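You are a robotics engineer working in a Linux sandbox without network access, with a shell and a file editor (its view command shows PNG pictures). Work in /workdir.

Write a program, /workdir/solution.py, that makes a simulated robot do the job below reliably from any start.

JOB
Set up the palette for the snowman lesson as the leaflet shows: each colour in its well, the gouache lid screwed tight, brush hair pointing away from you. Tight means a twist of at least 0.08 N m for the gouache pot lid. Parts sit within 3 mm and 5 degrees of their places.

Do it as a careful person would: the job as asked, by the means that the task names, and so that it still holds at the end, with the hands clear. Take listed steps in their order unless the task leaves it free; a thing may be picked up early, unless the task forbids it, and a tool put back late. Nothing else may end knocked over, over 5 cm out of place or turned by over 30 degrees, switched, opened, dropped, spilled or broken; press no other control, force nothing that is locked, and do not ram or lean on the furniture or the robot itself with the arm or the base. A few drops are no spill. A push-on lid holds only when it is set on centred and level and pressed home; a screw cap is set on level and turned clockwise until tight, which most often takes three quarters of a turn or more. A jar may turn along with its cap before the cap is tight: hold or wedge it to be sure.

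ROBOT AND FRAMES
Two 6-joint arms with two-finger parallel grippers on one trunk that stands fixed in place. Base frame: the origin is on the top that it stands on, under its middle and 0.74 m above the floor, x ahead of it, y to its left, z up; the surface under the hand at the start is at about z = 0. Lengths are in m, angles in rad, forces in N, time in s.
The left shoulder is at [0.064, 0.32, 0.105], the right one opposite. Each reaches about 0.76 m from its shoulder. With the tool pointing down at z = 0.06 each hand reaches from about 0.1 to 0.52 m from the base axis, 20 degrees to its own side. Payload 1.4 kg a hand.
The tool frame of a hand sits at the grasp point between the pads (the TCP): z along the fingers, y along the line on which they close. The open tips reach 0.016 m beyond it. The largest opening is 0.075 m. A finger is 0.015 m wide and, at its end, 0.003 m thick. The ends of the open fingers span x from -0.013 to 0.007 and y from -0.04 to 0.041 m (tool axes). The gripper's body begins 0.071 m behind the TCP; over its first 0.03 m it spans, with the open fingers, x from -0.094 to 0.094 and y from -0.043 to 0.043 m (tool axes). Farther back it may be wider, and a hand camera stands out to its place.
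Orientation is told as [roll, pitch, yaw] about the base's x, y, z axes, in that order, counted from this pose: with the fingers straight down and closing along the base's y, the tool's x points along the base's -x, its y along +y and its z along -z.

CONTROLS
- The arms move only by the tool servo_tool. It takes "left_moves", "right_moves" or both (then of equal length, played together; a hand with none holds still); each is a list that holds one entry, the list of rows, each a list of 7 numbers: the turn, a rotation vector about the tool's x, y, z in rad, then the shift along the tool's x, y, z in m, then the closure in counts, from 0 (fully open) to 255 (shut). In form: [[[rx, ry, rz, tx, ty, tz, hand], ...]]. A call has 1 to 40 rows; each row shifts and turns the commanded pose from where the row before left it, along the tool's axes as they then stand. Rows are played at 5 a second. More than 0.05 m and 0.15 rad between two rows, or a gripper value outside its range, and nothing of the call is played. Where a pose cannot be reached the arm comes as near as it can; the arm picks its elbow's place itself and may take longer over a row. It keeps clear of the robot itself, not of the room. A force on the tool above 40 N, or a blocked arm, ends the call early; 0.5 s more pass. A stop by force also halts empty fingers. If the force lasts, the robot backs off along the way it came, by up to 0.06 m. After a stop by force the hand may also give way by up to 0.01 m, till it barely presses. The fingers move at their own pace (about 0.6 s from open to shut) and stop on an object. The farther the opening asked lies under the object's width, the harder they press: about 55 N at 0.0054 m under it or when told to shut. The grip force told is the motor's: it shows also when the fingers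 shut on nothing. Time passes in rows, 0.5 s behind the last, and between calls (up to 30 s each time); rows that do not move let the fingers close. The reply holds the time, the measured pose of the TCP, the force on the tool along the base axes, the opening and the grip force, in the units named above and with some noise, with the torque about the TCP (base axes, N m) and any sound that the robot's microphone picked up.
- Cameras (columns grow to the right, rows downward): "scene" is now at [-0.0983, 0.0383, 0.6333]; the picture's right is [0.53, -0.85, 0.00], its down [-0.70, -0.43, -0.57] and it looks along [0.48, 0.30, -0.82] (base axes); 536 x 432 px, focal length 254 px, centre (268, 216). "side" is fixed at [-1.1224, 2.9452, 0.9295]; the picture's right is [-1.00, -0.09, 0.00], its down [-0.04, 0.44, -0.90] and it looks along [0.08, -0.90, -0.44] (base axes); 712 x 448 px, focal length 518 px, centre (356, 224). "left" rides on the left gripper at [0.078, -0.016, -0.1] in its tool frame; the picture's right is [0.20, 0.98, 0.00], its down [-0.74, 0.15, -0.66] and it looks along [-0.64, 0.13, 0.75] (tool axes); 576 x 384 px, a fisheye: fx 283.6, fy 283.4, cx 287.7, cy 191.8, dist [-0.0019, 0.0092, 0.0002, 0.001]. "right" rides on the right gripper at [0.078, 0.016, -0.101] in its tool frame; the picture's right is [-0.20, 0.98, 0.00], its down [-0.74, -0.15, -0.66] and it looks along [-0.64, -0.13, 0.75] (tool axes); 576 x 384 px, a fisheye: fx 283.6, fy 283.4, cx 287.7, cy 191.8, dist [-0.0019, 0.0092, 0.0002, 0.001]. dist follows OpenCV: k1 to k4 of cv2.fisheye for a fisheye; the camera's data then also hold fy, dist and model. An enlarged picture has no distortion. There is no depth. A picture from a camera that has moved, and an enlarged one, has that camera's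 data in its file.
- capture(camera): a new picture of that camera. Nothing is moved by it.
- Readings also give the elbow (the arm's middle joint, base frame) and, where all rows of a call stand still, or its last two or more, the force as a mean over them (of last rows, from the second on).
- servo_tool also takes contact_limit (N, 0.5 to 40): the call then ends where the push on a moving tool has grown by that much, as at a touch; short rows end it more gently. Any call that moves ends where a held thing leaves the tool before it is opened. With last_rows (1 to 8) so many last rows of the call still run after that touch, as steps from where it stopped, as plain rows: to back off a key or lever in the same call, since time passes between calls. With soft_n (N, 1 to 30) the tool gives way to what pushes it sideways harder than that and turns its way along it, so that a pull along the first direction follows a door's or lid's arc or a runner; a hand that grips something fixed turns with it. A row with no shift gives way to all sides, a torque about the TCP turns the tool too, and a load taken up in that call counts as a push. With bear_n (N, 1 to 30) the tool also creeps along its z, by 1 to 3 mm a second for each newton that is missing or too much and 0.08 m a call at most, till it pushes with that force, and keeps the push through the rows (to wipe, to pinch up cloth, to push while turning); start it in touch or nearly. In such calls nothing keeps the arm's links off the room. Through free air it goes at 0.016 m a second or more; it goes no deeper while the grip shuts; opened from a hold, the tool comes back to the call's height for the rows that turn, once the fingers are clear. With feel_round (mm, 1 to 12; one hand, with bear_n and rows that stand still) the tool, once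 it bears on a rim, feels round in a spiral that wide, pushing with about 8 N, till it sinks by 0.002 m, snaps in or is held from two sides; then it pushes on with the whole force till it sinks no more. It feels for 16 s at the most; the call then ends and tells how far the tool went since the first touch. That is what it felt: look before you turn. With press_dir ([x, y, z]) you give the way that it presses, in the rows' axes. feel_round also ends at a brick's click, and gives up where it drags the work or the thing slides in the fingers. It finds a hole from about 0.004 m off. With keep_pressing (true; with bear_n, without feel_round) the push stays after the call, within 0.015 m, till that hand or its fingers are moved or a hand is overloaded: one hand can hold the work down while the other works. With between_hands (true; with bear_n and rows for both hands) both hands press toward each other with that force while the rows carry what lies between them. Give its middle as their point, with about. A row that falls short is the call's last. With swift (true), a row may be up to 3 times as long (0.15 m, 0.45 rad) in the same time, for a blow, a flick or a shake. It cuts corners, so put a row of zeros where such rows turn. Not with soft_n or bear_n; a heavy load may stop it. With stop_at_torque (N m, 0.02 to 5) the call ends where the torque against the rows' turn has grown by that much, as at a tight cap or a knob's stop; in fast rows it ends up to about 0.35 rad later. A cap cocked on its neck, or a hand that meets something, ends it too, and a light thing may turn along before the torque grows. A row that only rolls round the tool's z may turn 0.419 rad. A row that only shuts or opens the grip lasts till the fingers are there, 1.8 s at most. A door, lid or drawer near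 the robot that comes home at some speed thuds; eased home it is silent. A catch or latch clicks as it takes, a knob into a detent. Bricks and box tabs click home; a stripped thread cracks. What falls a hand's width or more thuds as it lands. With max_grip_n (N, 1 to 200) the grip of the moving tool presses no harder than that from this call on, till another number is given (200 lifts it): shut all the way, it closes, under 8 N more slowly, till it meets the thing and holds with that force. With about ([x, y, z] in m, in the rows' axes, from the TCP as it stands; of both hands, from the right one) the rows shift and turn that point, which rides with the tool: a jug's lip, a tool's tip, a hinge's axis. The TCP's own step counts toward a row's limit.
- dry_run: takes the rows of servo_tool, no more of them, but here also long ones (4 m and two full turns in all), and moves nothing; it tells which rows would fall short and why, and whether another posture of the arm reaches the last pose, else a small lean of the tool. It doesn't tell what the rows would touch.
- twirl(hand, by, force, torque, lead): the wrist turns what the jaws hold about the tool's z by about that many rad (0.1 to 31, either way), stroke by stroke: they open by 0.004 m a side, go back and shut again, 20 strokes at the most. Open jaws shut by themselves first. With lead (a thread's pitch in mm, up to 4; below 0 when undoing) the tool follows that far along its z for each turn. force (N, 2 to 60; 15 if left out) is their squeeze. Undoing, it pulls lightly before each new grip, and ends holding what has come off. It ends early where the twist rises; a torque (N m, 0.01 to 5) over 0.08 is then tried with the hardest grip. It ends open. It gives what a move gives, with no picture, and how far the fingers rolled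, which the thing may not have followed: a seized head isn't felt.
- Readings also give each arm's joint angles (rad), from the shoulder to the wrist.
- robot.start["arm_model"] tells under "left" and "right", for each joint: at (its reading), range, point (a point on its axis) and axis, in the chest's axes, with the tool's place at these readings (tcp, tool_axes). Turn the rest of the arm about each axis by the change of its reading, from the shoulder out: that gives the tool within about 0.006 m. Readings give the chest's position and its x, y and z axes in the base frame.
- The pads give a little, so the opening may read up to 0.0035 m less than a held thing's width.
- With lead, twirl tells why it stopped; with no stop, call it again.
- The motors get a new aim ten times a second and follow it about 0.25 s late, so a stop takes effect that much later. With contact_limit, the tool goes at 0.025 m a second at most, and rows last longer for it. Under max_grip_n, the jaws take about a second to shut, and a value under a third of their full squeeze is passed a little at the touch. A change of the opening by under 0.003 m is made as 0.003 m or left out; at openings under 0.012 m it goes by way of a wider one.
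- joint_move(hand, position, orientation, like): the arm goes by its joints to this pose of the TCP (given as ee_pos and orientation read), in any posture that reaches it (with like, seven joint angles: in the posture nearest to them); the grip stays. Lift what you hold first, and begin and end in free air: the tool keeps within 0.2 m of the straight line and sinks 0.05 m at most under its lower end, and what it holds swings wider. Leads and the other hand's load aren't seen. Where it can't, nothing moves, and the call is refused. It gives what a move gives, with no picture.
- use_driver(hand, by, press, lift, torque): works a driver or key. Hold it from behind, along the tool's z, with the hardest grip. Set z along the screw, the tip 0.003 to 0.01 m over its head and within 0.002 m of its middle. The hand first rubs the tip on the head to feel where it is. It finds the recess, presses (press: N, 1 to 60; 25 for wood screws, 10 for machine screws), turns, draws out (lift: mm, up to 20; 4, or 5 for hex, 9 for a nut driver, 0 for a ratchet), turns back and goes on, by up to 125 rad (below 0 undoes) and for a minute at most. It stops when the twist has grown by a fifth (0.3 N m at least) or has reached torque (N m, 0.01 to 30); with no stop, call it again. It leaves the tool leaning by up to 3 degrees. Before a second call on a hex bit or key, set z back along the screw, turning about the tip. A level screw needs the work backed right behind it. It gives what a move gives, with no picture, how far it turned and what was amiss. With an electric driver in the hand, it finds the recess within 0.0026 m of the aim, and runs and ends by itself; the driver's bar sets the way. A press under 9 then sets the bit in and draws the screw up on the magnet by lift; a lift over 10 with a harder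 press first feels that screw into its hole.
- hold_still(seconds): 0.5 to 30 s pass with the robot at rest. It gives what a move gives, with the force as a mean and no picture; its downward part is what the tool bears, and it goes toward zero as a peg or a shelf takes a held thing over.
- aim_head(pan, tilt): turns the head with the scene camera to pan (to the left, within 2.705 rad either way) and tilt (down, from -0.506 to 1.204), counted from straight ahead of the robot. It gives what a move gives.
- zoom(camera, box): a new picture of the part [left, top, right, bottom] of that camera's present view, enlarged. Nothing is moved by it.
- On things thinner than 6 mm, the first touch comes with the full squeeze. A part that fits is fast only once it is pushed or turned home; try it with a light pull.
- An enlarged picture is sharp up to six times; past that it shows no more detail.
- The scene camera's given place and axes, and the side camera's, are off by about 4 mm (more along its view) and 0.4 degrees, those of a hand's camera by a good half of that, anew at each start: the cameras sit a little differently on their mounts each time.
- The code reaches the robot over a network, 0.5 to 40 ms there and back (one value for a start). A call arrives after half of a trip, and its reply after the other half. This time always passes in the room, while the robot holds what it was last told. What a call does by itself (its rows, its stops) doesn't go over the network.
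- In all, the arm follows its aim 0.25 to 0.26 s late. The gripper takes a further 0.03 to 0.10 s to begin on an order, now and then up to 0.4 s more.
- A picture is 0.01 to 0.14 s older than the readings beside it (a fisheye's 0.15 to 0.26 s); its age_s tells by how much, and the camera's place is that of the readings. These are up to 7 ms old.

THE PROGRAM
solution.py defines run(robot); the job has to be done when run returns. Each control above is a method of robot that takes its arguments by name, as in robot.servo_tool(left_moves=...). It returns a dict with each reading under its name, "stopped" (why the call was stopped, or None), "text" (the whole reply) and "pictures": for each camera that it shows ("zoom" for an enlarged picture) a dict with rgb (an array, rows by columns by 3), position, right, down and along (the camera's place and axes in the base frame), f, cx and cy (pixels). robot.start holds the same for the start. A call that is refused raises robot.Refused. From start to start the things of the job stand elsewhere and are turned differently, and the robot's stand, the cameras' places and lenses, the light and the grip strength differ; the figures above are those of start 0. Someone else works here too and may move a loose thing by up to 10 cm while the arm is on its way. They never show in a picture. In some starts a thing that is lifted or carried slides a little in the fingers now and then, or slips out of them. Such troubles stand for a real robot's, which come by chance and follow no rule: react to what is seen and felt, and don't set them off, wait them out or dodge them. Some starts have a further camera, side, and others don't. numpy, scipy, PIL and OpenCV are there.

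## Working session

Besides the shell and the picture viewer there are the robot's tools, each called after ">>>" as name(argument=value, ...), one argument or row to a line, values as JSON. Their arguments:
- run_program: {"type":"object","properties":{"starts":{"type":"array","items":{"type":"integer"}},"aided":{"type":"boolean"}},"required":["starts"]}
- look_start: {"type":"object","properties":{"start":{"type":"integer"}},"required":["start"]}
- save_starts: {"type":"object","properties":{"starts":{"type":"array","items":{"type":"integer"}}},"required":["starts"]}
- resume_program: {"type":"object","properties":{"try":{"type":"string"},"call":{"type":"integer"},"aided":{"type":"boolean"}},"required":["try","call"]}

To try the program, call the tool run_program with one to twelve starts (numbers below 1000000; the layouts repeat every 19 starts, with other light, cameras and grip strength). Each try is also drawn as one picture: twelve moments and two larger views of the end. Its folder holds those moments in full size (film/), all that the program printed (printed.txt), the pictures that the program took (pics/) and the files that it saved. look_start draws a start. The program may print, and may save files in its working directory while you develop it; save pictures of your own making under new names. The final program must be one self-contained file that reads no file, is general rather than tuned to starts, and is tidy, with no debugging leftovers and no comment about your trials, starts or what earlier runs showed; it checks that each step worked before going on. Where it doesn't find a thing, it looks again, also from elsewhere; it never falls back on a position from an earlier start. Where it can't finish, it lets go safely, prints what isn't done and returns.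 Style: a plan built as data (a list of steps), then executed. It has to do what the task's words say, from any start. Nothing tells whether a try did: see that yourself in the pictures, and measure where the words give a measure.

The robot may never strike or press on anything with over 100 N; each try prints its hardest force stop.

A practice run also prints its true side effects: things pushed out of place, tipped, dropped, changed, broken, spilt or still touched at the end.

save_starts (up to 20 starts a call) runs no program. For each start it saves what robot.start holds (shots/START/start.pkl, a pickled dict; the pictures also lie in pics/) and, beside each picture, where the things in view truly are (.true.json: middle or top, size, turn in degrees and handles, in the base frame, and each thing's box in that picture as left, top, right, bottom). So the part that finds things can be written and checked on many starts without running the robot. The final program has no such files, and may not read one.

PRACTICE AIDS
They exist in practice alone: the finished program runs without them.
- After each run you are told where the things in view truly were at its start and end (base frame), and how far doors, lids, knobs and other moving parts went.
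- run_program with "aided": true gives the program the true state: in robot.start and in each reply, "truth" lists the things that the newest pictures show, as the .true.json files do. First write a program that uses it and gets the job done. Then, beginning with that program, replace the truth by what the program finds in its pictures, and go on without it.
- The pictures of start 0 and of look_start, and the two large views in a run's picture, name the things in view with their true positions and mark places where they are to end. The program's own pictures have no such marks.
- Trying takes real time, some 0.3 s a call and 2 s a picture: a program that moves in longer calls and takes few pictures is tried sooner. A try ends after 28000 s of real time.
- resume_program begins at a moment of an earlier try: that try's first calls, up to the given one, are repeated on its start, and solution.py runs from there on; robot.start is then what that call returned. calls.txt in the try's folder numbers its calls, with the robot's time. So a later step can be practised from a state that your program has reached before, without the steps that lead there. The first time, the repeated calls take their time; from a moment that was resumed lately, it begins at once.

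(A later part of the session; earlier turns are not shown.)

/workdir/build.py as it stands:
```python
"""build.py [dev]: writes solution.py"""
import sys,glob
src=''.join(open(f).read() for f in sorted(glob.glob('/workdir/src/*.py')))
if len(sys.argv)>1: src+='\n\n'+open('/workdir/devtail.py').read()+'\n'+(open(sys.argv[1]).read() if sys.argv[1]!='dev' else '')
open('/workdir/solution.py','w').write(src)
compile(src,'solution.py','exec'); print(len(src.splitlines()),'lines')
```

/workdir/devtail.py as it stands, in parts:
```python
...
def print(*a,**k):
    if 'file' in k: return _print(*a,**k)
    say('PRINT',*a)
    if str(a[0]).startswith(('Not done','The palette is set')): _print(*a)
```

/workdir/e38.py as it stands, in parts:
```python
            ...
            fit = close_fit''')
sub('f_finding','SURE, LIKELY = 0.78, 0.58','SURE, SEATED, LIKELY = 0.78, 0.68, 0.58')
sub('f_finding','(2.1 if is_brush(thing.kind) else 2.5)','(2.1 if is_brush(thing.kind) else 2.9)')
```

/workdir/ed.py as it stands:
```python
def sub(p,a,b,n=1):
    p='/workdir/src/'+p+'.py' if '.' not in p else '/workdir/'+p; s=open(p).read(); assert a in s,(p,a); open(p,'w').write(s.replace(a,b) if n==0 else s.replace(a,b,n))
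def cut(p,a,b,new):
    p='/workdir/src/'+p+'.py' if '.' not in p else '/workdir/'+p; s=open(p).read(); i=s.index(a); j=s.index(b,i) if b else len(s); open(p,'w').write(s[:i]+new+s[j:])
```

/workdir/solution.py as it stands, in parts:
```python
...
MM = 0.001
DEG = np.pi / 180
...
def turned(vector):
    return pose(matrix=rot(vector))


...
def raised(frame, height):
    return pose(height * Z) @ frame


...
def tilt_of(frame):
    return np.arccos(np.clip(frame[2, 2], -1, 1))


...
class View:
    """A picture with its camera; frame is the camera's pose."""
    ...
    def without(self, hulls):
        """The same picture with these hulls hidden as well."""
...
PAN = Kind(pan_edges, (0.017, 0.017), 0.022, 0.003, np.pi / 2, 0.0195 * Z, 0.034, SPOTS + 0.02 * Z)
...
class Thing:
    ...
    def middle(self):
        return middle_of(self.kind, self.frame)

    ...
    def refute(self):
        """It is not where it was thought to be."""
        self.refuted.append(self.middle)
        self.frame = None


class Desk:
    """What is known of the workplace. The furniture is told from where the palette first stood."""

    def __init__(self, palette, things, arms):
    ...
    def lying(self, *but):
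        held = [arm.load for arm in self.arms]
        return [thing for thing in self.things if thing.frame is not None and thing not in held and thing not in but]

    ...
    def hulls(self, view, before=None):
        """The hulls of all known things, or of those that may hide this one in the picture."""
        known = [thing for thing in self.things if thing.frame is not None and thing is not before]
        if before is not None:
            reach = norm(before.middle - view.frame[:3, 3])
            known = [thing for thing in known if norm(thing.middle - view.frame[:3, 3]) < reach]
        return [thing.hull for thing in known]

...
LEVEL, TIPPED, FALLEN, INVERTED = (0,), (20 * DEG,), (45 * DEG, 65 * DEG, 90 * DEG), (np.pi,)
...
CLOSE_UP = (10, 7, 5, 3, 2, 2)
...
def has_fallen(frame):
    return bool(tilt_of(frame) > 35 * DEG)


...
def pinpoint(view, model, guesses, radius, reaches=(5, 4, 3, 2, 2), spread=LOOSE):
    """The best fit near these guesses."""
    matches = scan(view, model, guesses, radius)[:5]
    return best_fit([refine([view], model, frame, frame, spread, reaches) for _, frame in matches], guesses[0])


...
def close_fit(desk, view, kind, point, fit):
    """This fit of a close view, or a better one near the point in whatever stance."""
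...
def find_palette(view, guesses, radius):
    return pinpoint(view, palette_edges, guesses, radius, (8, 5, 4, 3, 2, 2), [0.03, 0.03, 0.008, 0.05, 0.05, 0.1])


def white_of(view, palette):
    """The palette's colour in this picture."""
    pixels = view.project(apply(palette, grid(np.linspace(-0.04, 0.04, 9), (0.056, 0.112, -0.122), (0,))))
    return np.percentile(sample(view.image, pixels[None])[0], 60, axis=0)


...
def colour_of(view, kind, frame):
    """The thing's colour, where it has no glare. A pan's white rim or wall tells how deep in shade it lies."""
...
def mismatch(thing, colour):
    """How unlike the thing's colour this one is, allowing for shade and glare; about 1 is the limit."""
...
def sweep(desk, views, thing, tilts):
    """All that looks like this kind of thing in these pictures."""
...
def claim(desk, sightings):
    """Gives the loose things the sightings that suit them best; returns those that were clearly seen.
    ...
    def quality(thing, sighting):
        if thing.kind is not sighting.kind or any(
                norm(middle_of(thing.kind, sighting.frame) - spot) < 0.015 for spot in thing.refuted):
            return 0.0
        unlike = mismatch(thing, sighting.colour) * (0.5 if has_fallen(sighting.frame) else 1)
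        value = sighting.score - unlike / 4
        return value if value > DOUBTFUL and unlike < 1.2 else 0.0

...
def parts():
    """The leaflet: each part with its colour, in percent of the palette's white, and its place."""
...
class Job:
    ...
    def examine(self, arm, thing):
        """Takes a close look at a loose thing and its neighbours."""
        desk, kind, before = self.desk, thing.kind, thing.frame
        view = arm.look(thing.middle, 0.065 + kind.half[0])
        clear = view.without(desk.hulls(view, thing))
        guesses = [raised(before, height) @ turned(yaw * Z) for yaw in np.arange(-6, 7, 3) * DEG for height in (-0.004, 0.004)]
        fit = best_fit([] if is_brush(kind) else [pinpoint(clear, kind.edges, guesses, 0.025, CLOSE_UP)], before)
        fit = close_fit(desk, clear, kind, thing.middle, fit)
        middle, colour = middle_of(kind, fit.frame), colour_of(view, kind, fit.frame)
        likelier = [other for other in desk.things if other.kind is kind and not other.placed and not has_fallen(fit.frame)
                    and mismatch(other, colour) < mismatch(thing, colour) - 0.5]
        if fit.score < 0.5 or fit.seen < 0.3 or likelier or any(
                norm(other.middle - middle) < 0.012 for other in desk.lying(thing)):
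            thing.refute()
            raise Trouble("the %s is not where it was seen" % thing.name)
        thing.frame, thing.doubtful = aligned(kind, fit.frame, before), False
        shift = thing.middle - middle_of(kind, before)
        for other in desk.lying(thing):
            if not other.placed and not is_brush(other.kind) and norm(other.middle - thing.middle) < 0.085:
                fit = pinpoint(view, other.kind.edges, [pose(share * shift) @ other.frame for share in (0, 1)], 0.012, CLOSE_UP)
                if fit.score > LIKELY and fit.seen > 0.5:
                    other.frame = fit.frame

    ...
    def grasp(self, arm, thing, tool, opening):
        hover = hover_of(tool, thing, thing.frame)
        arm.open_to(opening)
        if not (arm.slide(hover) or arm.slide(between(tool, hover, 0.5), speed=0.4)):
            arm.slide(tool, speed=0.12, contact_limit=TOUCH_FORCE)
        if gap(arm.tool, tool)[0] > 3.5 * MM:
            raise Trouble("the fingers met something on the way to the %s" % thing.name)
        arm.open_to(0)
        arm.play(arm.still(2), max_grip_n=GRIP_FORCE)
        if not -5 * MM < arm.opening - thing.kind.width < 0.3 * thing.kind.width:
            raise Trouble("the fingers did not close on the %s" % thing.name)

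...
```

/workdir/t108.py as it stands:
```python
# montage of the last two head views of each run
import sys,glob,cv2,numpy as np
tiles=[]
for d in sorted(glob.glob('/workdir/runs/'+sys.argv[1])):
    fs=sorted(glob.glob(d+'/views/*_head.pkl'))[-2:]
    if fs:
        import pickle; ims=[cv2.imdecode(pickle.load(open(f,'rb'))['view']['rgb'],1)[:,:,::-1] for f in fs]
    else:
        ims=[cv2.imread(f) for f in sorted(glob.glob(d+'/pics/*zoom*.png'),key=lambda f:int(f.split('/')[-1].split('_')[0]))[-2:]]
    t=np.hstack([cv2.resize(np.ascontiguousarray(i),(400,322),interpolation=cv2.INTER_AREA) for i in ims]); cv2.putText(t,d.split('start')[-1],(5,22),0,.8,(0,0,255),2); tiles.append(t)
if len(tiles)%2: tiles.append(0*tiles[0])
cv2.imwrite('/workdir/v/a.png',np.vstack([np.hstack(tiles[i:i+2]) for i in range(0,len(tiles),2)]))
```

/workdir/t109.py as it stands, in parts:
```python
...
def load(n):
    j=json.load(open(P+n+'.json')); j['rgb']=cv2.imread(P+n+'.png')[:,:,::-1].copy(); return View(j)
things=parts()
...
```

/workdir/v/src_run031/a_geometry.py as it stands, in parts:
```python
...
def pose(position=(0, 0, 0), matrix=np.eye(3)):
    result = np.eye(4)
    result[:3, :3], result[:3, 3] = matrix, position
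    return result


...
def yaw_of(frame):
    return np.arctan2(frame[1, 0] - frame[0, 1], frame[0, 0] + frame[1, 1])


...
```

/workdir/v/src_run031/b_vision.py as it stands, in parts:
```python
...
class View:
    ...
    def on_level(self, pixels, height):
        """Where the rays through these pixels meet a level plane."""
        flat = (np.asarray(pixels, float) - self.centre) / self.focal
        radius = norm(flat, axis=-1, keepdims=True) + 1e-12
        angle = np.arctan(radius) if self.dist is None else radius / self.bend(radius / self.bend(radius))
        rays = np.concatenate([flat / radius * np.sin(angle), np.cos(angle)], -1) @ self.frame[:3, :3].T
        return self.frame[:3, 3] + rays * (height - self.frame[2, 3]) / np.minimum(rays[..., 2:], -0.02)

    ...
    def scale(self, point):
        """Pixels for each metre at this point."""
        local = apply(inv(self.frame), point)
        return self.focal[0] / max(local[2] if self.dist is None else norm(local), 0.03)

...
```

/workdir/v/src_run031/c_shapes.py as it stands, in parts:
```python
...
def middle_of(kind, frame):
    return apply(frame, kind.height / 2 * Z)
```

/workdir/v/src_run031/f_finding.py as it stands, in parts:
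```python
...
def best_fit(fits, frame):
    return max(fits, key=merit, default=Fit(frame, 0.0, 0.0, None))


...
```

```bash
cd /workdir && cat devtail.py | head -135; ls runs/031_start134 runs/031_start134/views | head -20; ls runs/*/views | grep -oE "_[a-z_]+\.pkl" | sort | uniq -c
```

```text
# ======== development only
import pickle,time,traceback,sys,os
np.set_printoptions(suppress=True,linewidth=200)
class Dev:
    robot=None; job=None; fits=[]; t0=time.time(); lines=open('trace.txt','w'); shots=0
def say(*a):
    print('[%d %.0fs %.0f]'%(Dev.robot.calls,Dev.robot.clock,time.time()-Dev.t0),*a,file=Dev.lines,flush=True)
class Logged:
    def __init__(s,robot,calls=0):
        s._r=robot; s.start=robot.start; s.Refused=robot.Refused; s.calls=calls; s.clock=0; s.truth={}; s.log=[]; s.see(robot.start)
    def see(s,r):
        s.clock=r.get('clock',s.clock)
        for x in r.get('truth') or []: s.truth[x['name']]=x
    def __getattr__(s,n):
        def f(**k):
            r=getattr(s._r,n)(**k); s.calls+=1; s.see(r)
            s.log.append((s.calls,n,k,{a:b for a,b in r.items() if a not in('pictures','truth')}))
            if r.get('stopped') and 'as much as was asked' not in r['stopped']: say('   STOPPED',r['stopped'])
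            t=r.get('text','')
            if 'ound' in t or 'heard' in t: say('   TEXT',[l for l in t.splitlines() if 'ound' in l or 'heard' in l])
            return r
        return f
def six(F): return '(%s | %s)'%(' '.join('%.1f'%(v*1e3) for v in F[:3,3]),' '.join('%.1f'%(v/DEG) for v in rotvec(F)))
TRUE_NAMES={'round brush':'crimson sable brush','wash brush':'teal wash brush','gouache pot':'square gouache pot','dipper':'steel dipper'}
def true_of(thing):
    return Dev.robot.truth.get(TRUE_NAMES.get(thing.name,thing.name.replace(' pan',' paint pan')))
def true_text(thing):
    x=true_of(thing)
    if not x: return ''
    off=round((Dev.job.desk.origin[1,3]-.285)/.05)*.05
    c=np.array(x.get('centre',x.get('middle',(0,0,0))))-[.35,.285+off,PALETTE_TOP]-middle_of(thing.kind,thing.home)
    return 'TRUE rel home %s yaw %s tilt %s'%((c*1e3).round(1),x.get('yaw'),x.get('tilt'))
def true_err(thing):
    x=true_of(thing)
    if not x: return ''
    off=round((Dev.job.desk.origin[1,3]-.285)/.05)*.05
    return 'ERR %s'%((apply(inv(Dev.job.desk.origin),thing.middle)-(np.array(x['centre'])-[.35,.285+off,PALETTE_TOP]))*1e3).round(1)
_aligned=aligned
def aligned(*a):
    Dev.fit=Dev.last; return _aligned(*a)
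def keep(view,tag,**data):
    Dev.shots+=1
    d=dict(view.__dict__); d['image']=None; d['spread']={}; d['rgb']=cv2.imencode('.jpg',view.rgb,[1,97,cv2.IMWRITE_JPEG_SAMPLING_FACTOR,cv2.IMWRITE_JPEG_SAMPLING_FACTOR_444])[1]; d['hidden']=cv2.imencode('.png',view.hidden)[1]
    os.makedirs('views',exist_ok=True)
    pickle.dump(dict(view=d,state=state(Dev.job),truth=dict(Dev.robot.truth),**data),open('views/%04d_%s.pkl'%(Dev.robot.calls,tag),'wb'))
ARM_KEYS='trail mishaps errors footing sightings closure hold aim reading opening joints mount_error stated_mount white reply'.split()
def state(job):
    return dict(arms=[{**{k:getattr(a,k) for k in ARM_KEYS if k!='reply'},'load':a.load and a.load.name} for a in job.arms],
        things={n:dict(frame=t.frame,placed=t.placed,doubtful=t.doubtful,refuted=list(t.refuted),missed=list(t.missed),approaches=t.approaches) for n,t in job.things.items()},
        desk=job.desk and (job.desk.origin,job.desk.palette),head_error=job.head_error,white=job.white,calls=Dev.robot.calls)
def restore(job,st):
    for a,d in zip(job.arms,st['arms']): a.__dict__.update(d); a.load=d['load'] and job.things[d['load']]
    for n,d in st['things'].items(): job.things[n].__dict__.update(d)
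    job.desk=Desk(st['desk'][0],list(job.things.values()),job.arms); job.desk.palette=st['desk'][1]; job.head_error=st['head_error']; job.white=st['white']
def checkpoint(tag):
    os.makedirs('states',exist_ok=True)
    pickle.dump(state(Dev.job),open('states/%04d.pkl'%Dev.robot.calls,'wb')); say('CHECKPOINT',tag)
def begin(robot,resume=None):
    """resume: (run folder, call)"""
    Dev.robot=R=Logged(robot)
    if resume:
        base=resume[0]
        R.start=pickle.load(open('/workdir/runs/%s/start.pkl'%base,'rb'))
    pickle.dump(dict(R.start),open('start.pkl','wb'))
    Dev.job=job=Job(R)
    if resume:
        restore(job,pickle.load(open('/workdir/runs/%s/states/%04d.pkl'%resume,'rb')))
        R.calls=resume[1]; job.head=View(R.capture(camera='scene')['pictures']['scene'])
    return job
def finish():
    pickle.dump(Dev.robot.log,open('log.pkl','wb'))
def wrap_method(cls,name,after=None,before=None):
    f=getattr(cls,name)
    def g(s,*a,**k):
        if before: before(s,*a,**k)
        try: r=f(s,*a,**k)
        except Trouble as e:
            if not hasattr(e,'told'): e.told=1; say('TROUBLE in',name,':',e)
            raise
        if after: after(r,s,*a,**k)
        return r
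    setattr(cls,name,g)
_refine=refine
def refine(*a,**k):
    f=_refine(*a,**k); Dev.last=f; return f
_best=best_fit
def best_fit(*a):
    f=_best(*a); Dev.last=f; return f
wrap_method(Arm,'look',lambda r,s,*a:keep(r,s.side+('_zoom' if a else '_wide')))
wrap_method(Job,'head_view',lambda r,s,*a:keep(r,'head'))
wrap_method(Arm,'find_fingers',lambda r,s:say('fingers',s.side,r,'%.2f'%Dev.last.score,six(s.mount_error)))
wrap_method(Arm,'learn',lambda r,s,seen,c,p:say('learn',s.side,(s.errors*np.r_[[1/DEG]*8,[1e3]*3]).round(1),'res',six(inv(p)@s.tool@seen)))
wrap_method(Job,'palette_in',lambda r,s,*a,**k:say('palette %.2f seen %.2f'%(r.score,r.seen),six(inv(s.desk.palette)@r.frame)))
def _ex_before(s,arm,t): Dev.before=t.frame
wrap_method(Job,'examine',lambda r,s,arm,t:say('examine',t.name,'moved',((t.middle-middle_of(t.kind,Dev.before))*1e3).round(1),'%.1f deg'%(gap(t.frame,Dev.before)[1]/DEG),'tilt %.1f'%(tilt_of(t.frame)/DEG),'z %.1f'%(t.frame[2,3]*1e3),'score %.2f'%Dev.fit.score,true_err(t)),_ex_before)
def _il_before(s,arm): Dev.before=arm.hold
wrap_method(Job,'inspect_load',lambda r,s,arm:say('load %.2f/%.2f'%(Dev.last.score,Dev.last.seen),'change (tool axes)',((arm.hold[:3,3]-Dev.before[:3,3])*1e3).round(1),(rotvec(arm.hold@inv(Dev.before))/DEG).round(1),'y %.1f'%(apply(arm.hold,arm.load.kind.pinch)[1]*1e3),'w %.1f'%(arm.opening*1e3),true_text(arm.load)),_il_before)
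def _slide(r,s,*frames,**k):
    frame=frames[-1]
    if k.get('speed',.5)>.3: return
    e=s.tool@inv(frame); say('   miss',((s.tool[:3,3]-frame[:3,3])*1e3).round(1),(rotvec(e)/DEG).round(1),'F',s.reply[s.side+'_contact_force'],'STOP' if r else '',true_text(s.load) if s.load else '')
wrap_method(Arm,'slide',_slide)
def _tr(r,s,*a):
    sl=lambda x:np.arccos(np.clip(-x.tool[2,2],-1,1))/DEG
    say('plan',s.thing.name,r and '%s cost %.1f slant %.0f/%.0f open %.0f home %s skew %.0f to %s'%(r.arm.side,r.cost,sl(r.pick),sl(r.put),r.pick.opening*1e3,r.home,gap(r.pick.tool,r.pick.frame@r.grip)[1]/DEG,six(r.put.frame)))
wrap_method(Planner,'next_transfer',_tr)
wrap_method(Planner,'next_nudge',lambda r,s:say('nudge',s.thing.name,r and (r.arm.side,round(r.cost,2),(r.shift*1e3).round(),six(r.start))))
wrap_method(Job,'nudge',lambda r,s,t:r and say('nudged to',six(t.frame)))
wrap_method(Job,'pick',lambda _,s,t,r:say('picked',t.name,'w %.1f'%(r.arm.opening*1e3),r.arm.reply[r.arm.side+'_gripper_force']))
wrap_method(Job,'confirm',lambda r,s,arm,t:say('CONFIRMED' if r else 'NOT CONFIRMED',t.name,'%.2f'%Dev.last.score,six(inv(s.desk.palette@t.home)@aligned(t.kind,t.frame,s.desk.palette@t.home)),true_text(t)))
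wrap_method(Job,'survey',lambda r,s,*a,**k:say('surveyed; missing',[t.name for t in s.desk.things if t.frame is None],'doubtful',[t.name for t in s.desk.lying() if t.doubtful],'tilted',[(t.name,round(tilt_of(t.frame)/DEG)) for t in s.desk.lying() if tilt_of(t.frame)>.15]))
wrap_method(Job,'check_palette',lambda r,s:say('head palette %.2f'%Dev.last.score,six(s.desk.palette)))
for _n in('travel','rest','insert','line_up','release','calibrate','place','advance','take_aim','carry','find','grasp','stroke'): wrap_method(Job,_n)
wrap_method(Job,'turn_lid',lambda r,s,arm,a:say('turn_lid %.2f %s'%r,'F',arm.reply[arm.side+'_contact_force'],'M',arm.reply[arm.side+'_moment'],'w %.1f'%(arm.opening*1e3),'tool',six(inv(s.desk.palette@arm.load.home)@arm.tool@arm.hold),true_text(s.things['gouache pot'])))
wrap_method(Job,'unload',None,lambda s,arm:say('UNLOAD',arm.load.name))
wrap_method(Job,'review',lambda r,s:say('REVIEW undone',[t.name for t in s.desk.things if not t.placed]))
def _co(r,s,step):
    if step is REVIEW: say('REVIEW undone',[t.name for t in s.desk.things if not t.placed])
    say('STEP',step.words,'done' if r else 'FAILED')
    if s.desk and Dev.robot.calls>getattr(Dev,'at',0): checkpoint(step.words); Dev.at=Dev.robot.calls
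wrap_method(Job,'carry_out',_co)
_run,_Job=run,Job
def run(robot):
    job=begin(robot,globals().get('RESUME')); Job.__init__=lambda s,r:(s.__dict__.update(job.__dict__),setattr(Dev,'job',s))[1]
    try: _run(job.robot)
    except Exception: say('CRASH',traceback.format_exc()); _print('CRASH',traceback.format_exc().splitlines()[-1])
    say('END'); finish()
_print=print
def print(*a,**k):
    if 'file' in k: return _print(*a,**k)
    say('PRINT',*a)
    if str(a[0]).startswith(('Not done','The palette is set')): _print(*a)
runs/031_start134:
calls.txt
film
film.png
log.pkl
pics
printed.txt
solution.py
start.pkl
states
trace.txt
views

runs/031_start134/views:
0005_head.pkl
0006_head.pkl
0007_head.pkl
0008_head.pkl
0009_head.pkl
0010_head.pkl
   5170 _head.pkl
    969 _left_wide.pkl
   2333 _left_zoom.pkl
   1018 _right_wide.pkl
   2470 _right_zoom.pkl
```

```bash
cd /workdir && export OMP_NUM_THREADS=1 && cat > t110.py <<'E'
import sys,glob,re,pickle,cv2,numpy as np
from solution import *
def loadview(f):
    d=pickle.load(open(f,'rb')); v=View.__new__(View); v.__dict__.update(d['view']); v.rgb=cv2.imdecode(v.rgb,1); v.hidden=cv2.imdecode(v.hidden,0); v.image=cv2.GaussianBlur(v.rgb.astype(np.float32),(0,0),0.7); return v,d['state']
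out=[]
for tr in sorted(glob.glob('runs/02[5-9]*/trace.txt')+glob.glob('runs/03*/trace.txt')):
    for l in open(tr):
        m=re.match(r'\[(\d+) .*?\] (TROUBLE in examine : the|examine) (.*? pan)',l)
        if not m or not (m[2].startswith('T') or m[3] in('grey pan','black pan','sienna pan')): continue
        fs=glob.glob(tr[:-9]+'views/%04d_*_zoom.pkl'%int(m[1]))
        if not fs: continue
        v,st=loadview(fs[0]); things=parts()
        for t in things: t.__dict__.update(st['things'][t.name])
        desk=Desk(st['desk'][0],things,[]); t=[t for t in things if t.name==m[3]][0]
        clear=v.without(desk.hulls(v,t))
        fit=pinpoint(clear,PAN.edges,[raised(t.frame,h)@turned(y*Z) for y in np.arange(-6,7,3)*DEG for h in(-.004,.004)],.025,CLOSE_UP)
        if m[2][0]=='T': fit=close_fit(desk,clear,PAN,t.middle,fit)
        c=colour_of(v,PAN,fit.frame); o=min((mismatch(o,c),o.name) for o in things[:12] if o is not t)
        if m[2][0]=='T': print('TROUBLE',tr[5:-10],m[1],t.name,'doubtful',t.doubtful,'score %.2f tilt %.0f own %.2f other %.2f %s'%(fit.score,tilt_of(fit.frame)/DEG,mismatch(t,c),*o),flush=True)
        elif not has_fallen(fit.frame): out.append((t.name,round(float(mismatch(t,c)-o[0]),2),o[1][:5],c.round(2).tolist()))
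for n in('grey pan','black pan','sienna pan'):
    r=sorted([x[1:] for x in out if x[0]==n],reverse=True); print(n,len(r),r[:5])
E
time timeout 170 python t110.py
```

```text
TROUBLE 031_start148 181 violet pan doubtful False score 0.29 tilt 176 own 0.21 other 2.67 cobalt pan
grey pan 43 [(0.04, 'black', [0.3199999928474426, 0.3199999928474426, 0.33000001311302185]), (-0.02, 'black', [0.33000001311302185, 0.33000001311302185, 0.3400000035762787]), (-0.06, 'black', [0.36000001430511475, 0.36000001430511475, 0.3700000047683716]), (-0.16, 'black', [0.3100000023841858, 0.3199999928474426, 0.3400000035762787]), (-0.17, 'black', [0.3499999940395355, 0.36000001430511475, 0.3700000047683716])]
black pan 46 [(-0.05, 'grey ', [0.38999998569488525, 0.3700000047683716, 0.36000001430511475]), (-0.17, 'grey ', [0.3700000047683716, 0.3400000035762787, 0.33000001311302185]), (-0.75, 'grey ', [0.14000000059604645, 0.14000000059604645, 0.15000000596046448]), (-0.81, 'grey ', [0.1599999964237213, 0.1599999964237213, 0.17000000178813934]), (-0.99, 'grey ', [0.12999999523162842, 0.10999999940395355, 0.10000000149011612])]
sienna pan 25 [(-0.48, 'orang', [0.38999998569488525, 0.17000000178813934, 0.05999999865889549]), (-0.6, 'orang', [0.3799999952316284, 0.18000000715255737, 0.07000000029802322]), (-0.76, 'orang', [0.41999998688697815, 0.20000000298023224, 0.10999999940395355]), (-0.78, 'orang', [0.3700000047683716, 0.18000000715255737, 0.07999999821186066]), (-0.82, 'orang', [0.3799999952316284, 0.18000000715255737, 0.09000000357627869])]
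real	0m29.021s
user	0m27.316s
sys	0m1.983s
```

```bash
cd /workdir && export OMP_NUM_THREADS=1 && cat > t111.py <<'E'
exec(open('t109.py').read().split("for n,px in")[0])
print(sorted(glob.glob(P+'*_right.png'),key=lambda f:int(f.split('/')[-1].split('_')[0]))[:7])
for white in ((248,191,148),(255,204,156),(255,213,165)):
    v=load('256_zoom'); v.white=np.array(white,float); pt=v.on_level(v.size*np.array((.5,.5)),0.011)
    for yaw in (0,):
        fit=close_fit(desk,v,PAN,pt,best_fit([],pose(pt)))
        c=colour_of(v,PAN,fit.frame)
        print(white,pt.round(3),'score %.2f'%fit.score,middle_of(PAN,fit.frame).round(3),'yaw %.0f'%(yaw_of(fit.frame)/DEG),c.round(2),v.scale(pt),sorted((round(float(mismatch(t,c)),2),t.name[:5]) for t in things[:12])[:3])
E
python t111.py 2>&1 | tail -4 | cut -c1-400; grep -n "def hulls" -A14 src/e_desk.py; grep -n "def lying" -A6 src/e_desk.py; grep -n "def mounted" -A10 src/d_arm.py; sed -n 214,226p runs/032_start157/calls.txt
```

```text
['/workdir/runs/032_start157/pics/000_right.png', '/workdir/runs/032_start157/pics/022_right.png', '/workdir/runs/032_start157/pics/024_right.png', '/workdir/runs/032_start157/pics/026_right.png', '/workdir/runs/032_start157/pics/029_right.png', '/workdir/runs/032_start157/pics/041_right.png', '/workdir/runs/032_start157/pics/096_right.png']
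(248, 191, 148) [0.129 0.004 0.011] score 0.92 [0.14  0.003 0.015] yaw 3 [0.31 0.3  0.3 ] 2911.910181113421 [(0.55, 'black'), (1.12, 'grey '), (2.21, 'sienn')]
(255, 204, 156) [0.129 0.004 0.011] score 0.92 [0.14  0.003 0.015] yaw 3 [0.31 0.3  0.3 ] 2911.910181113421 [(0.57, 'black'), (1.1, 'grey '), (2.09, 'sienn')]
(255, 213, 165) [0.129 0.004 0.011] score 0.92 [0.14  0.003 0.015] yaw 3 [0.32 0.29 0.29] 2911.910181113421 [(0.8, 'black'), (1.23, 'grey '), (1.91, 'sienn')]
139:    def hulls(self, view, before=None):
140-        """The hulls of all known things, or of those that may hide this one in the picture."""
141-        known = [thing for thing in self.things if thing.frame is not None and thing is not before]
142-        if before is not None:
143-            reach = norm(before.middle - view.frame[:3, 3])
144-            known = [thing for thing in known if norm(thing.middle - view.frame[:3, 3]) < reach]
145-        return [thing.hull for thing in known]
146-
147-    def hide_robot(self, view):
148-        balls = [ball for arm in self.arms for ball in arm.balls()]
149-        balls += [(height * Z, 0.03) for height in (0.03, 0.06)] + [
150-            (apply(NECK, height * Z), 0.025) for height in np.arange(0, 0.4, 0.03)]
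151-        for point, radius in balls:
152-            if apply(inv(view.frame), point)[2] > 2 * radius:
153-                view.hide(point + radius * unit(grid(*[(-1, 0, 1)] * 3)))
122:    def lying(self, *but):
123-        held = [arm.load for arm in self.arms]
124-        return [thing for thing in self.things if thing.frame is not None and thing not in held and thing not in but]
125-
126-    def obstacles(self, arm, *but, other_arm=True):
127-        robot = list(MAST)
128-        for each in self.arms:
279:    def mounted(self, picture):
280-        view = View(picture)
281-        view.frame = self.tool @ self.mount_error @ inv(self.reading) @ view.frame
282-        view.white = self.white
283-        return view
284-
285-    def look(self, target=None, radius=None):
286-        """A picture in which the hand itself counts as not seen."""
287-        view = self.picture(target, radius)
288-        for side in (1, -1):
289-            view.hide(apply(self.tool, finger_points(self.opening, side)))
214 386.5 s servo_tool
215 388.8 s servo_tool
216 391.1 s servo_tool
217 392.0 s servo_tool
218 393.4 s servo_tool
219 394.7 s servo_tool
220 400.8 s servo_tool
221 406.1 s servo_tool
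222 406.1 s zoom
223 407.7 s servo_tool
224 410.9 s servo_tool
225 419.1 s servo_tool
226 419.1 s zoom
```

```bash
cd /workdir && export OMP_NUM_THREADS=1 && cat > e42.py <<'E'
from ed import *
sub('e_desk','''        self.refuted.append(self.middle)
        self.frame = None
''','''        self.refuted.append(self.middle)
        self.frame = None

    def refutations(self, point):
        """How often it was sought in vain at this point."""
        return sum(norm(point - spot) < 0.015 for spot in self.refuted)
''')
sub('f_finding','''        if thing.kind is not sighting.kind or any(
                norm(middle_of(thing.kind, sighting.frame) - spot) < 0.015 for spot in thing.refuted):
            return 0.0
''','''        if thing.kind is not sighting.kind:
            return 0.0
''')
sub('f_finding','''        value = sighting.score - unlike / 4
''','''        value = sighting.score - unlike / 4 - 0.15 * thing.refutations(middle_of(thing.kind, sighting.frame))
''')
sub('i_job','''        """Takes a close look at a loose thing and its neighbours."""
''','''        """Takes a close look at a loose thing and its neighbours.

        In the hand's shadow colours are less sure than from the head, so only a plainly different one counts."""
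''')
sub('i_job','''        likelier = [other for other in desk.things if other.kind is kind and not other.placed and not has_fallen(fit.frame)
                    and mismatch(other, colour) < mismatch(thing, colour) - 0.5]
        if fit.score < 0.5 or fit.seen < 0.3 or likelier or any(
                norm(other.middle - middle) < 0.012 for other in desk.lying(thing)):
''','''        mistaken = not (has_fallen(fit.frame) or thing.refutations(thing.middle)) and any(
            other.kind is kind and not other.placed and mismatch(other, colour) < mismatch(thing, colour) - 1.2
            for other in desk.things)
        occupied = any(norm(other.middle - middle) < (0.019 if other.kind is kind else 0.012) for other in desk.lying(thing))
        if fit.score < 0.5 or fit.seen < 0.3 or mistaken or occupied:
''')
sub('i_job','''        if not -5 * MM < arm.opening - thing.kind.width < 0.3 * thing.kind.width:
''','''        if arm.opening < 3 * MM and not thing.placed:
            thing.refute()
        if not -5 * MM < arm.opening - thing.kind.width < 0.3 * thing.kind.width:
''')
E
python e42.py && python build.py && cat > t112.py <<'E'
exec(open('t109.py').read().split("import glob")[0])
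import time
v=load('260_zoom'); fit=find_palette(v,[desk.palette@turned(y*Z) for y in np.arange(-10,11,2)*DEG],0.1); print('palette',round(fit.score,2))
err=desk.palette@inv(fit.frame); white=white_of(v,fit.frame)
views=[load('%d_zoom'%n) for n in range(261,271)]
for w in views: w.frame=err@w.frame; w.white=white
for t in things[:7]: t.placed=True; t.frame=desk.palette@t.home
grey=things[7]
s=sweep(desk,views,grey,LEVEL)
for k in range(4):
    for t in things[7:]: t.frame=None
    grey.refuted=[np.array([0.141,-0.006,0.011])]*k
    clear=claim(desk,s); print(k,'refutations:',grey in clear,grey.doubtful,None if grey.frame is None else grey.middle.round(3))
print([(middle_of(PAN,x.frame).round(2).tolist(),round(x.score,2),round(float(mismatch(grey,x.colour)),2)) for x in s if mismatch(grey,x.colour)<1.2])
E
time python t112.py; grep -n "refute" solution.py
```

```text
2310 lines
palette 0.85
0 refutations: True False [ 0.14  -0.007  0.014]
1 refutations: True False [ 0.14  -0.007  0.014]
2 refutations: True False [ 0.14  -0.007  0.014]
3 refutations: False True [ 0.14  -0.007  0.014]
[([0.14, -0.01, 0.01], np.float64(0.94), 0.16), ([0.26, -0.18, 0.04], np.float64(0.49), 1.01), ([0.03, 0.02, 0.01], np.float64(0.42), 0.59), ([0.26, -0.22, 0.04], np.float64(0.5), 0.98)]
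913:        self.refuted, self.missed, self.approaches = [], [], 0
932:    def refute(self):
934:        self.refuted.append(self.middle)
939:        return sum(norm(point - spot) < 0.015 for spot in self.refuted)
1818:            if thing.frame is not None and not (thing.doubtful and len(thing.refuted) > 1):
1829:            thing.refuted.clear()
1887:            thing.refute()
1974:            thing.refute()
2193:                thing.refute()
real	0m4.272s
user	0m4.007s
sys	0m0.263s
```

```bash
cd /workdir && cp -r src v/src_run033 && python t108.py '032*'
```

```text
(no output)
```

View /workdir/v/a.png

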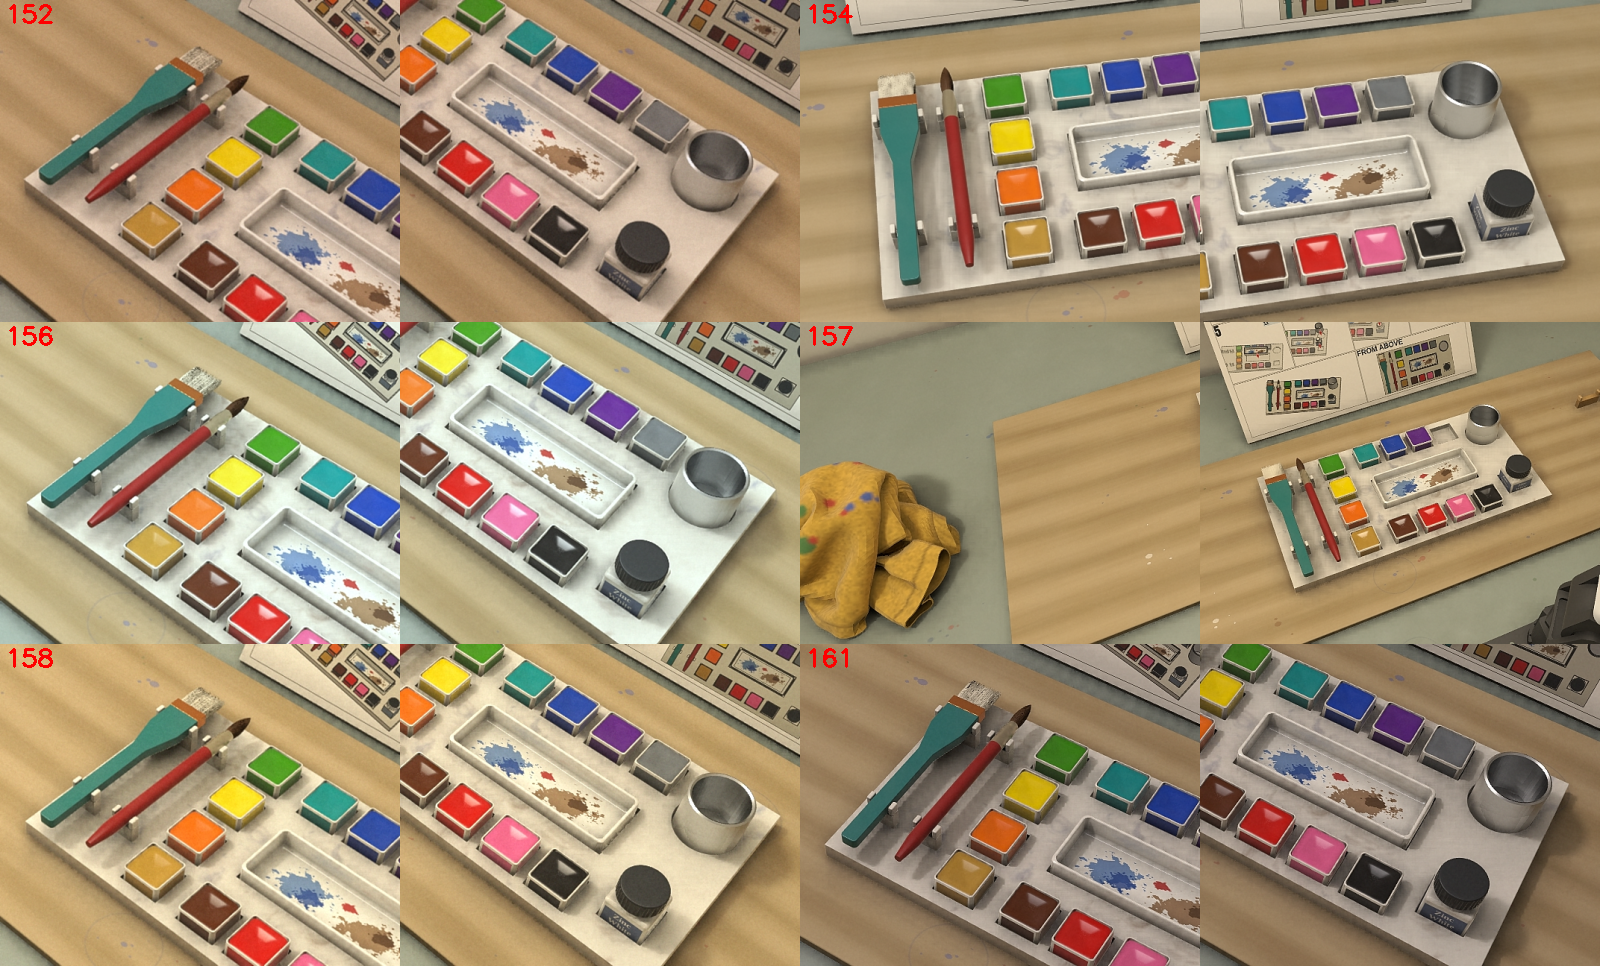

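>>> run_program(
  starts=[162,163,164,168,176],
)

```text
start 162: the program ran to its end; ended at 969 s after 563 calls; force stops 0; side effects: none; picture: runs/033_start162/film.png
truly, at the start (base frame, m): ochre paint pan middle [0.503, 0.243, 0.018], turned -167.0 degrees; orange paint pan middle [0.122, -0.059, 0.011], turned -50.0 degrees; lemon paint pan middle [0.486, 0.171, 0.02], turned -87.0 degrees; leaf green paint pan middle [0.284, 0.052, 0.02], turned -111.0 degrees; turquoise paint pan middle [0.5, 0.023, 0.02], turned 20.0 degrees; cobalt paint pan middle [0.285, 0.171, 0.02], turned -95.0 degrees; violet paint pan middle [0.375, 0.016, 0.02], turned 101.0 degrees; grey paint pan middle [0.527, 0.107, 0.018], turned -27.0 degrees; sienna paint pan middle [0.355, 0.145, 0.02], turned 61.0 degrees; red paint pan middle [0.448, 0.111, 0.02], turned -143.0 degrees; rose paint pan middle [0.103, 0.041, 0.011], turned 90.0 degrees; black paint pan middle [0.389, 0.23, 0.02], turned -68.0 degrees; mixing dish middle [0.3, -0.485, 0.02], turned 0.0 degrees; steel dipper middle [0.486, -0.463, 0.032], turned 97.0 degrees; square gouache pot middle [0.053, -0.095, 0.023], turned -99.0 degrees; teal wash brush middle [0.349, -0.575, 0.029], turned 0.0 degrees
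truly, at the end (base frame, m): ochre paint pan middle [0.278, -0.13, 0.025], turned 90.0 degrees; orange paint pan middle [0.326, -0.13, 0.025], turned -91.0 degrees; lemon paint pan middle [0.374, -0.13, 0.025], turned -180.0 degrees; leaf green paint pan middle [0.422, -0.13, 0.025], turned -179.0 degrees; turquoise paint pan middle [0.422, -0.185, 0.025], turned -90.0 degrees; cobalt paint pan middle [0.422, -0.229, 0.025], turned -90.0 degrees; violet paint pan middle [0.422, -0.273, 0.025], turned 90.0 degrees; grey paint pan middle [0.422, -0.317, 0.025], turned 0.0 degrees; sienna paint pan middle [0.278, -0.185, 0.025], turned 0.0 degrees; red paint pan middle [0.277, -0.229, 0.025], turned 0.0 degrees; rose paint pan middle [0.277, -0.273, 0.025], turned -90.0 degrees; black paint pan middle [0.278, -0.317, 0.025], turned -89.0 degrees; mixing dish middle [0.35, -0.25, 0.025], turned -90.0 degrees; steel dipper middle [0.4, -0.373, 0.037], turned 96.0 degrees; square gouache pot middle [0.295, -0.372, 0.037], turned 91.0 degrees; teal wash brush middle [0.35, -0.044, 0.043], turned 0.0 degrees
put the lemon pan in its place: the right arm was stopped on its way: stopped in row 1 (right hand): the held thing left the tool; the commanded pose is now the measured one
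put the red pan in its place: the red pan has slipped out of the fingers
put the gouache pot in its place: the gouache pot has slipped out of the fingers
The palette is set up.

start 163: the program ran to its end; ended at 987 s after 549 calls; force stops 0; side effects: none; picture: runs/033_start163/film.png
truly, at the start (base frame, m): ochre paint pan middle [0.514, 0.341, 0.019], turned 141.0 degrees; orange paint pan middle [0.05, 0.077, 0.011], turned -131.0 degrees; lemon paint pan middle [0.337, 0.297, 0.02], turned -170.0 degrees; leaf green paint pan middle [0.366, 0.145, 0.02], turned 60.0 degrees; turquoise paint pan middle [0.447, 0.33, 0.02], turned 44.0 degrees; cobalt paint pan middle [0.161, 0.282, 0.011], turned 83.0 degrees; violet paint pan middle [0.269, 0.279, 0.02], turned -110.0 degrees; grey paint pan middle [0.481, 0.162, 0.02], turned -95.0 degrees; sienna paint pan middle [0.295, 0.143, 0.02], turned 117.0 degrees; red paint pan middle [0.405, 0.208, 0.02], turned 2.0 degrees; rose paint pan middle [0.198, 0.057, 0.02], turned -141.0 degrees; black paint pan middle [0.384, 0.345, 0.017], turned 1.0 degrees; mixing dish middle [0.3, -0.385, 0.02], turned 0.0 degrees; steel dipper middle [0.467, -0.387, 0.032], turned -84.0 degrees; square gouache pot middle [0.229, 0.224, 0.032], turned -79.0 degrees; teal wash brush middle [0.349, -0.475, 0.029], turned 0.0 degrees
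truly, at the end (base frame, m): ochre paint pan middle [0.278, -0.03, 0.025], turned 180.0 degrees; orange paint pan middle [0.326, -0.03, 0.025], turned 90.0 degrees; lemon paint pan middle [0.374, -0.03, 0.025], turned -1.0 degrees; leaf green paint pan middle [0.423, -0.03, 0.025], turned 0.0 degrees; turquoise paint pan middle [0.423, -0.086, 0.025], turned 0.0 degrees; cobalt paint pan middle [0.422, -0.129, 0.025], turned -89.0 degrees; violet paint pan middle [0.422, -0.173, 0.025], turned -90.0 degrees; grey paint pan middle [0.422, -0.217, 0.025], turned -90.0 degrees; sienna paint pan middle [0.278, -0.085, 0.025], turned 90.0 degrees; red paint pan middle [0.278, -0.129, 0.025], turned -179.0 degrees; rose paint pan middle [0.278, -0.174, 0.025], turned 90.0 degrees; black paint pan middle [0.278, -0.217, 0.025], turned -180.0 degrees; mixing dish middle [0.351, -0.15, 0.025], turned -90.0 degrees; steel dipper middle [0.4, -0.271, 0.037], turned -54.0 degrees; square gouache pot middle [0.295, -0.273, 0.037], turned -90.0 degrees; teal wash brush middle [0.35, 0.055, 0.043], turned 0.0 degrees
put the cobalt pan in its place: the fingers met something on the way to the cobalt pan
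The palette is set up.

start 164: the program ran to its end; ended at 1202 s after 689 calls; force stops 0; side effects: none; picture: runs/033_start164/film.png
truly, at the start (base frame, m): ochre paint pan middle [0.407, 0.072, 0.02], turned -160.0 degrees; orange paint pan middle [0.085, -0.072, 0.011], turned 8.0 degrees; lemon paint pan middle [0.53, 0.208, 0.017], turned 16.0 degrees; leaf green paint pan middle [0.352, 0.103, 0.02], turned -89.0 degrees; turquoise paint pan middle [0.497, 0.016, 0.02], turned -7.0 degrees; cobalt paint pan middle [0.115, 0.006, 0.011], turned 45.0 degrees; violet paint pan middle [0.285, 0.155, 0.02], turned -72.0 degrees; grey paint pan middle [0.388, 0.222, 0.02], turned -19.0 degrees; sienna paint pan middle [0.045, 0.107, 0.011], turned 25.0 degrees; red paint pan middle [0.505, 0.143, 0.02], turned 70.0 degrees; rose paint pan middle [0.209, 0.152, 0.02], turned 133.0 degrees; black paint pan middle [0.462, 0.229, 0.02], turned 81.0 degrees; mixing dish middle [0.306, -0.453, 0.02], turned -178.0 degrees; steel dipper middle [0.45, -0.485, 0.032], turned -90.0 degrees; square gouache pot middle [0.182, 0.016, 0.032], turned -3.0 degrees; teal wash brush middle [0.349, -0.575, 0.029], turned 0.0 degrees
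truly, at the end (base frame, m): ochre paint pan middle [0.278, -0.13, 0.025], turned 1.0 degrees; orange paint pan middle [0.327, -0.131, 0.025], turned 90.0 degrees; lemon paint pan middle [0.374, -0.13, 0.025], turned 179.0 degrees; leaf green paint pan middle [0.422, -0.13, 0.025], turned -90.0 degrees; turquoise paint pan middle [0.422, -0.185, 0.025], turned 89.0 degrees; cobalt paint pan middle [0.422, -0.229, 0.025], turned -91.0 degrees; violet paint pan middle [0.422, -0.273, 0.025], turned 89.0 degrees; grey paint pan middle [0.422, -0.318, 0.025], turned -90.0 degrees; sienna paint pan middle [0.278, -0.185, 0.025], turned 0.0 degrees; red paint pan middle [0.278, -0.229, 0.025], turned 0.0 degrees; rose paint pan middle [0.278, -0.274, 0.025], turned 90.0 degrees; black paint pan middle [0.278, -0.318, 0.025], turned 90.0 degrees; mixing dish middle [0.35, -0.252, 0.025], turned -90.0 degrees; steel dipper middle [0.4, -0.371, 0.037], turned -91.0 degrees; square gouache pot middle [0.295, -0.372, 0.037], turned 92.0 degrees; teal wash brush middle [0.349, -0.043, 0.043], turned 0.0 degrees
put the leaf green pan in its place: the leaf green pan has slipped out of the fingers
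put the dipper in its place: the palette is not where it was seen
put the wash brush in its place: the right arm was stopped on its way: stopped in row 6 (right hand): the held thing left the tool; the commanded pose is now the measured one
put the round brush in its place: the round brush does not sit in its place
put the round brush in its place: the round brush does not sit in its place
put the round brush in its place: the round brush does not sit in its place
The palette is set up.

start 168: the program ran to its end; ended at 939 s after 514 calls; force stops 0; side effects: none; picture: runs/033_start168/film.png
truly, at the start (base frame, m): ochre paint pan middle [0.419, 0.103, 0.02], turned -90.0 degrees; orange paint pan middle [0.111, -0.033, 0.011], turned 44.0 degrees; lemon paint pan middle [0.327, 0.25, 0.016], turned -171.0 degrees; leaf green paint pan middle [0.291, 0.113, 0.02], turned 32.0 degrees; turquoise paint pan middle [0.527, 0.16, 0.018], turned 66.0 degrees; cobalt paint pan middle [0.221, 0.036, 0.02], turned 162.0 degrees; violet paint pan middle [0.167, -0.186, 0.017], turned 40.0 degrees; grey paint pan middle [0.527, 0.221, 0.018], turned -113.0 degrees; sienna paint pan middle [0.223, 0.183, 0.02], turned -72.0 degrees; red paint pan middle [0.419, 0.035, 0.02], turned -94.0 degrees; rose paint pan middle [0.174, -0.047, 0.018], turned 56.0 degrees; black paint pan middle [0.439, 0.229, 0.02], turned -58.0 degrees; mixing dish middle [0.3, -0.485, 0.02], turned 0.0 degrees; steel dipper middle [0.511, -0.539, 0.032], turned -4.0 degrees; square gouache pot middle [0.289, 0.025, 0.032], turned 160.0 degrees; teal wash brush middle [0.349, -0.575, 0.029], turned 0.0 degrees
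truly, at the end (base frame, m): ochre paint pan middle [0.278, -0.13, 0.025], turned 180.0 degrees; orange paint pan middle [0.326, -0.13, 0.025], turned 90.0 degrees; lemon paint pan middle [0.373, -0.129, 0.025], turned 0.0 degrees; leaf green paint pan middle [0.422, -0.13, 0.025], turned 0.0 degrees; turquoise paint pan middle [0.422, -0.185, 0.025], turned 179.0 degrees; cobalt paint pan middle [0.422, -0.229, 0.025], turned -90.0 degrees; violet paint pan middle [0.422, -0.273, 0.025], turned 0.0 degrees; grey paint pan middle [0.422, -0.317, 0.025], turned -180.0 degrees; sienna paint pan middle [0.278, -0.185, 0.025], turned -180.0 degrees; red paint pan middle [0.278, -0.229, 0.025], turned -180.0 degrees; rose paint pan middle [0.277, -0.273, 0.025], turned -90.0 degrees; black paint pan middle [0.278, -0.317, 0.025], turned 90.0 degrees; mixing dish middle [0.351, -0.251, 0.025], turned -90.0 degrees; steel dipper middle [0.399, -0.373, 0.037], turned -4.0 degrees; square gouache pot middle [0.295, -0.372, 0.037], turned 92.0 degrees; teal wash brush middle [0.349, -0.044, 0.043], turned -1.0 degrees
put the sienna pan in its place: the palette is not where it was seen
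put the sienna pan in its place: the palette is not where it was seen
The palette is set up.

start 176: the program ran to its end; ended at 932 s after 533 calls; force stops 0; side effects: none; picture: runs/033_start176/film.png
truly, at the start (base frame, m): ochre paint pan middle [0.416, 0.045, 0.02], turned -153.0 degrees; orange paint pan middle [0.1, -0.013, 0.011], turned -179.0 degrees; lemon paint pan middle [0.385, 0.234, 0.02], turned 69.0 degrees; leaf green paint pan middle [0.21, -0.047, 0.02], turned 140.0 degrees; turquoise paint pan middle [0.508, 0.245, 0.016], turned 0.0 degrees; cobalt paint pan middle [0.195, -0.129, 0.02], turned 76.0 degrees; violet paint pan middle [0.314, 0.046, 0.02], turned 30.0 degrees; grey paint pan middle [0.512, 0.097, 0.02], turned 36.0 degrees; sienna paint pan middle [0.339, 0.159, 0.02], turned -121.0 degrees; red paint pan middle [0.503, 0.033, 0.02], turned -163.0 degrees; rose paint pan middle [0.195, 0.107, 0.02], turned 98.0 degrees; black paint pan middle [0.419, 0.171, 0.02], turned -86.0 degrees; mixing dish middle [0.3, -0.485, 0.02], turned 0.0 degrees; steel dipper middle [0.49, -0.491, 0.032], turned 106.0 degrees; square gouache pot middle [0.029, 0.133, 0.023], turned 163.0 degrees; teal wash brush middle [0.349, -0.575, 0.029], turned 0.0 degrees
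truly, at the end (base frame, m): ochre paint pan middle [0.279, -0.13, 0.025], turned -180.0 degrees; orange paint pan middle [0.326, -0.13, 0.025], turned -180.0 degrees; lemon paint pan middle [0.375, -0.13, 0.025], turned 0.0 degrees; leaf green paint pan middle [0.422, -0.13, 0.025], turned -180.0 degrees; turquoise paint pan middle [0.422, -0.185, 0.025], turned -180.0 degrees; cobalt paint pan middle [0.422, -0.229, 0.025], turned 1.0 degrees; violet paint pan middle [0.422, -0.273, 0.025], turned 0.0 degrees; grey paint pan middle [0.422, -0.316, 0.025], turned 90.0 degrees; sienna paint pan middle [0.278, -0.185, 0.025], turned 180.0 degrees; red paint pan middle [0.278, -0.229, 0.025], turned 90.0 degrees; rose paint pan middle [0.278, -0.273, 0.025], turned 0.0 degrees; black paint pan middle [0.278, -0.317, 0.025], turned -89.0 degrees; mixing dish middle [0.35, -0.251, 0.025], turned -90.0 degrees; steel dipper middle [0.4, -0.373, 0.037], turned 106.0 degrees; square gouache pot middle [0.295, -0.372, 0.037], turned 91.0 degrees; teal wash brush middle [0.349, -0.044, 0.043], turned 0.0 degrees
The palette is set up.
```

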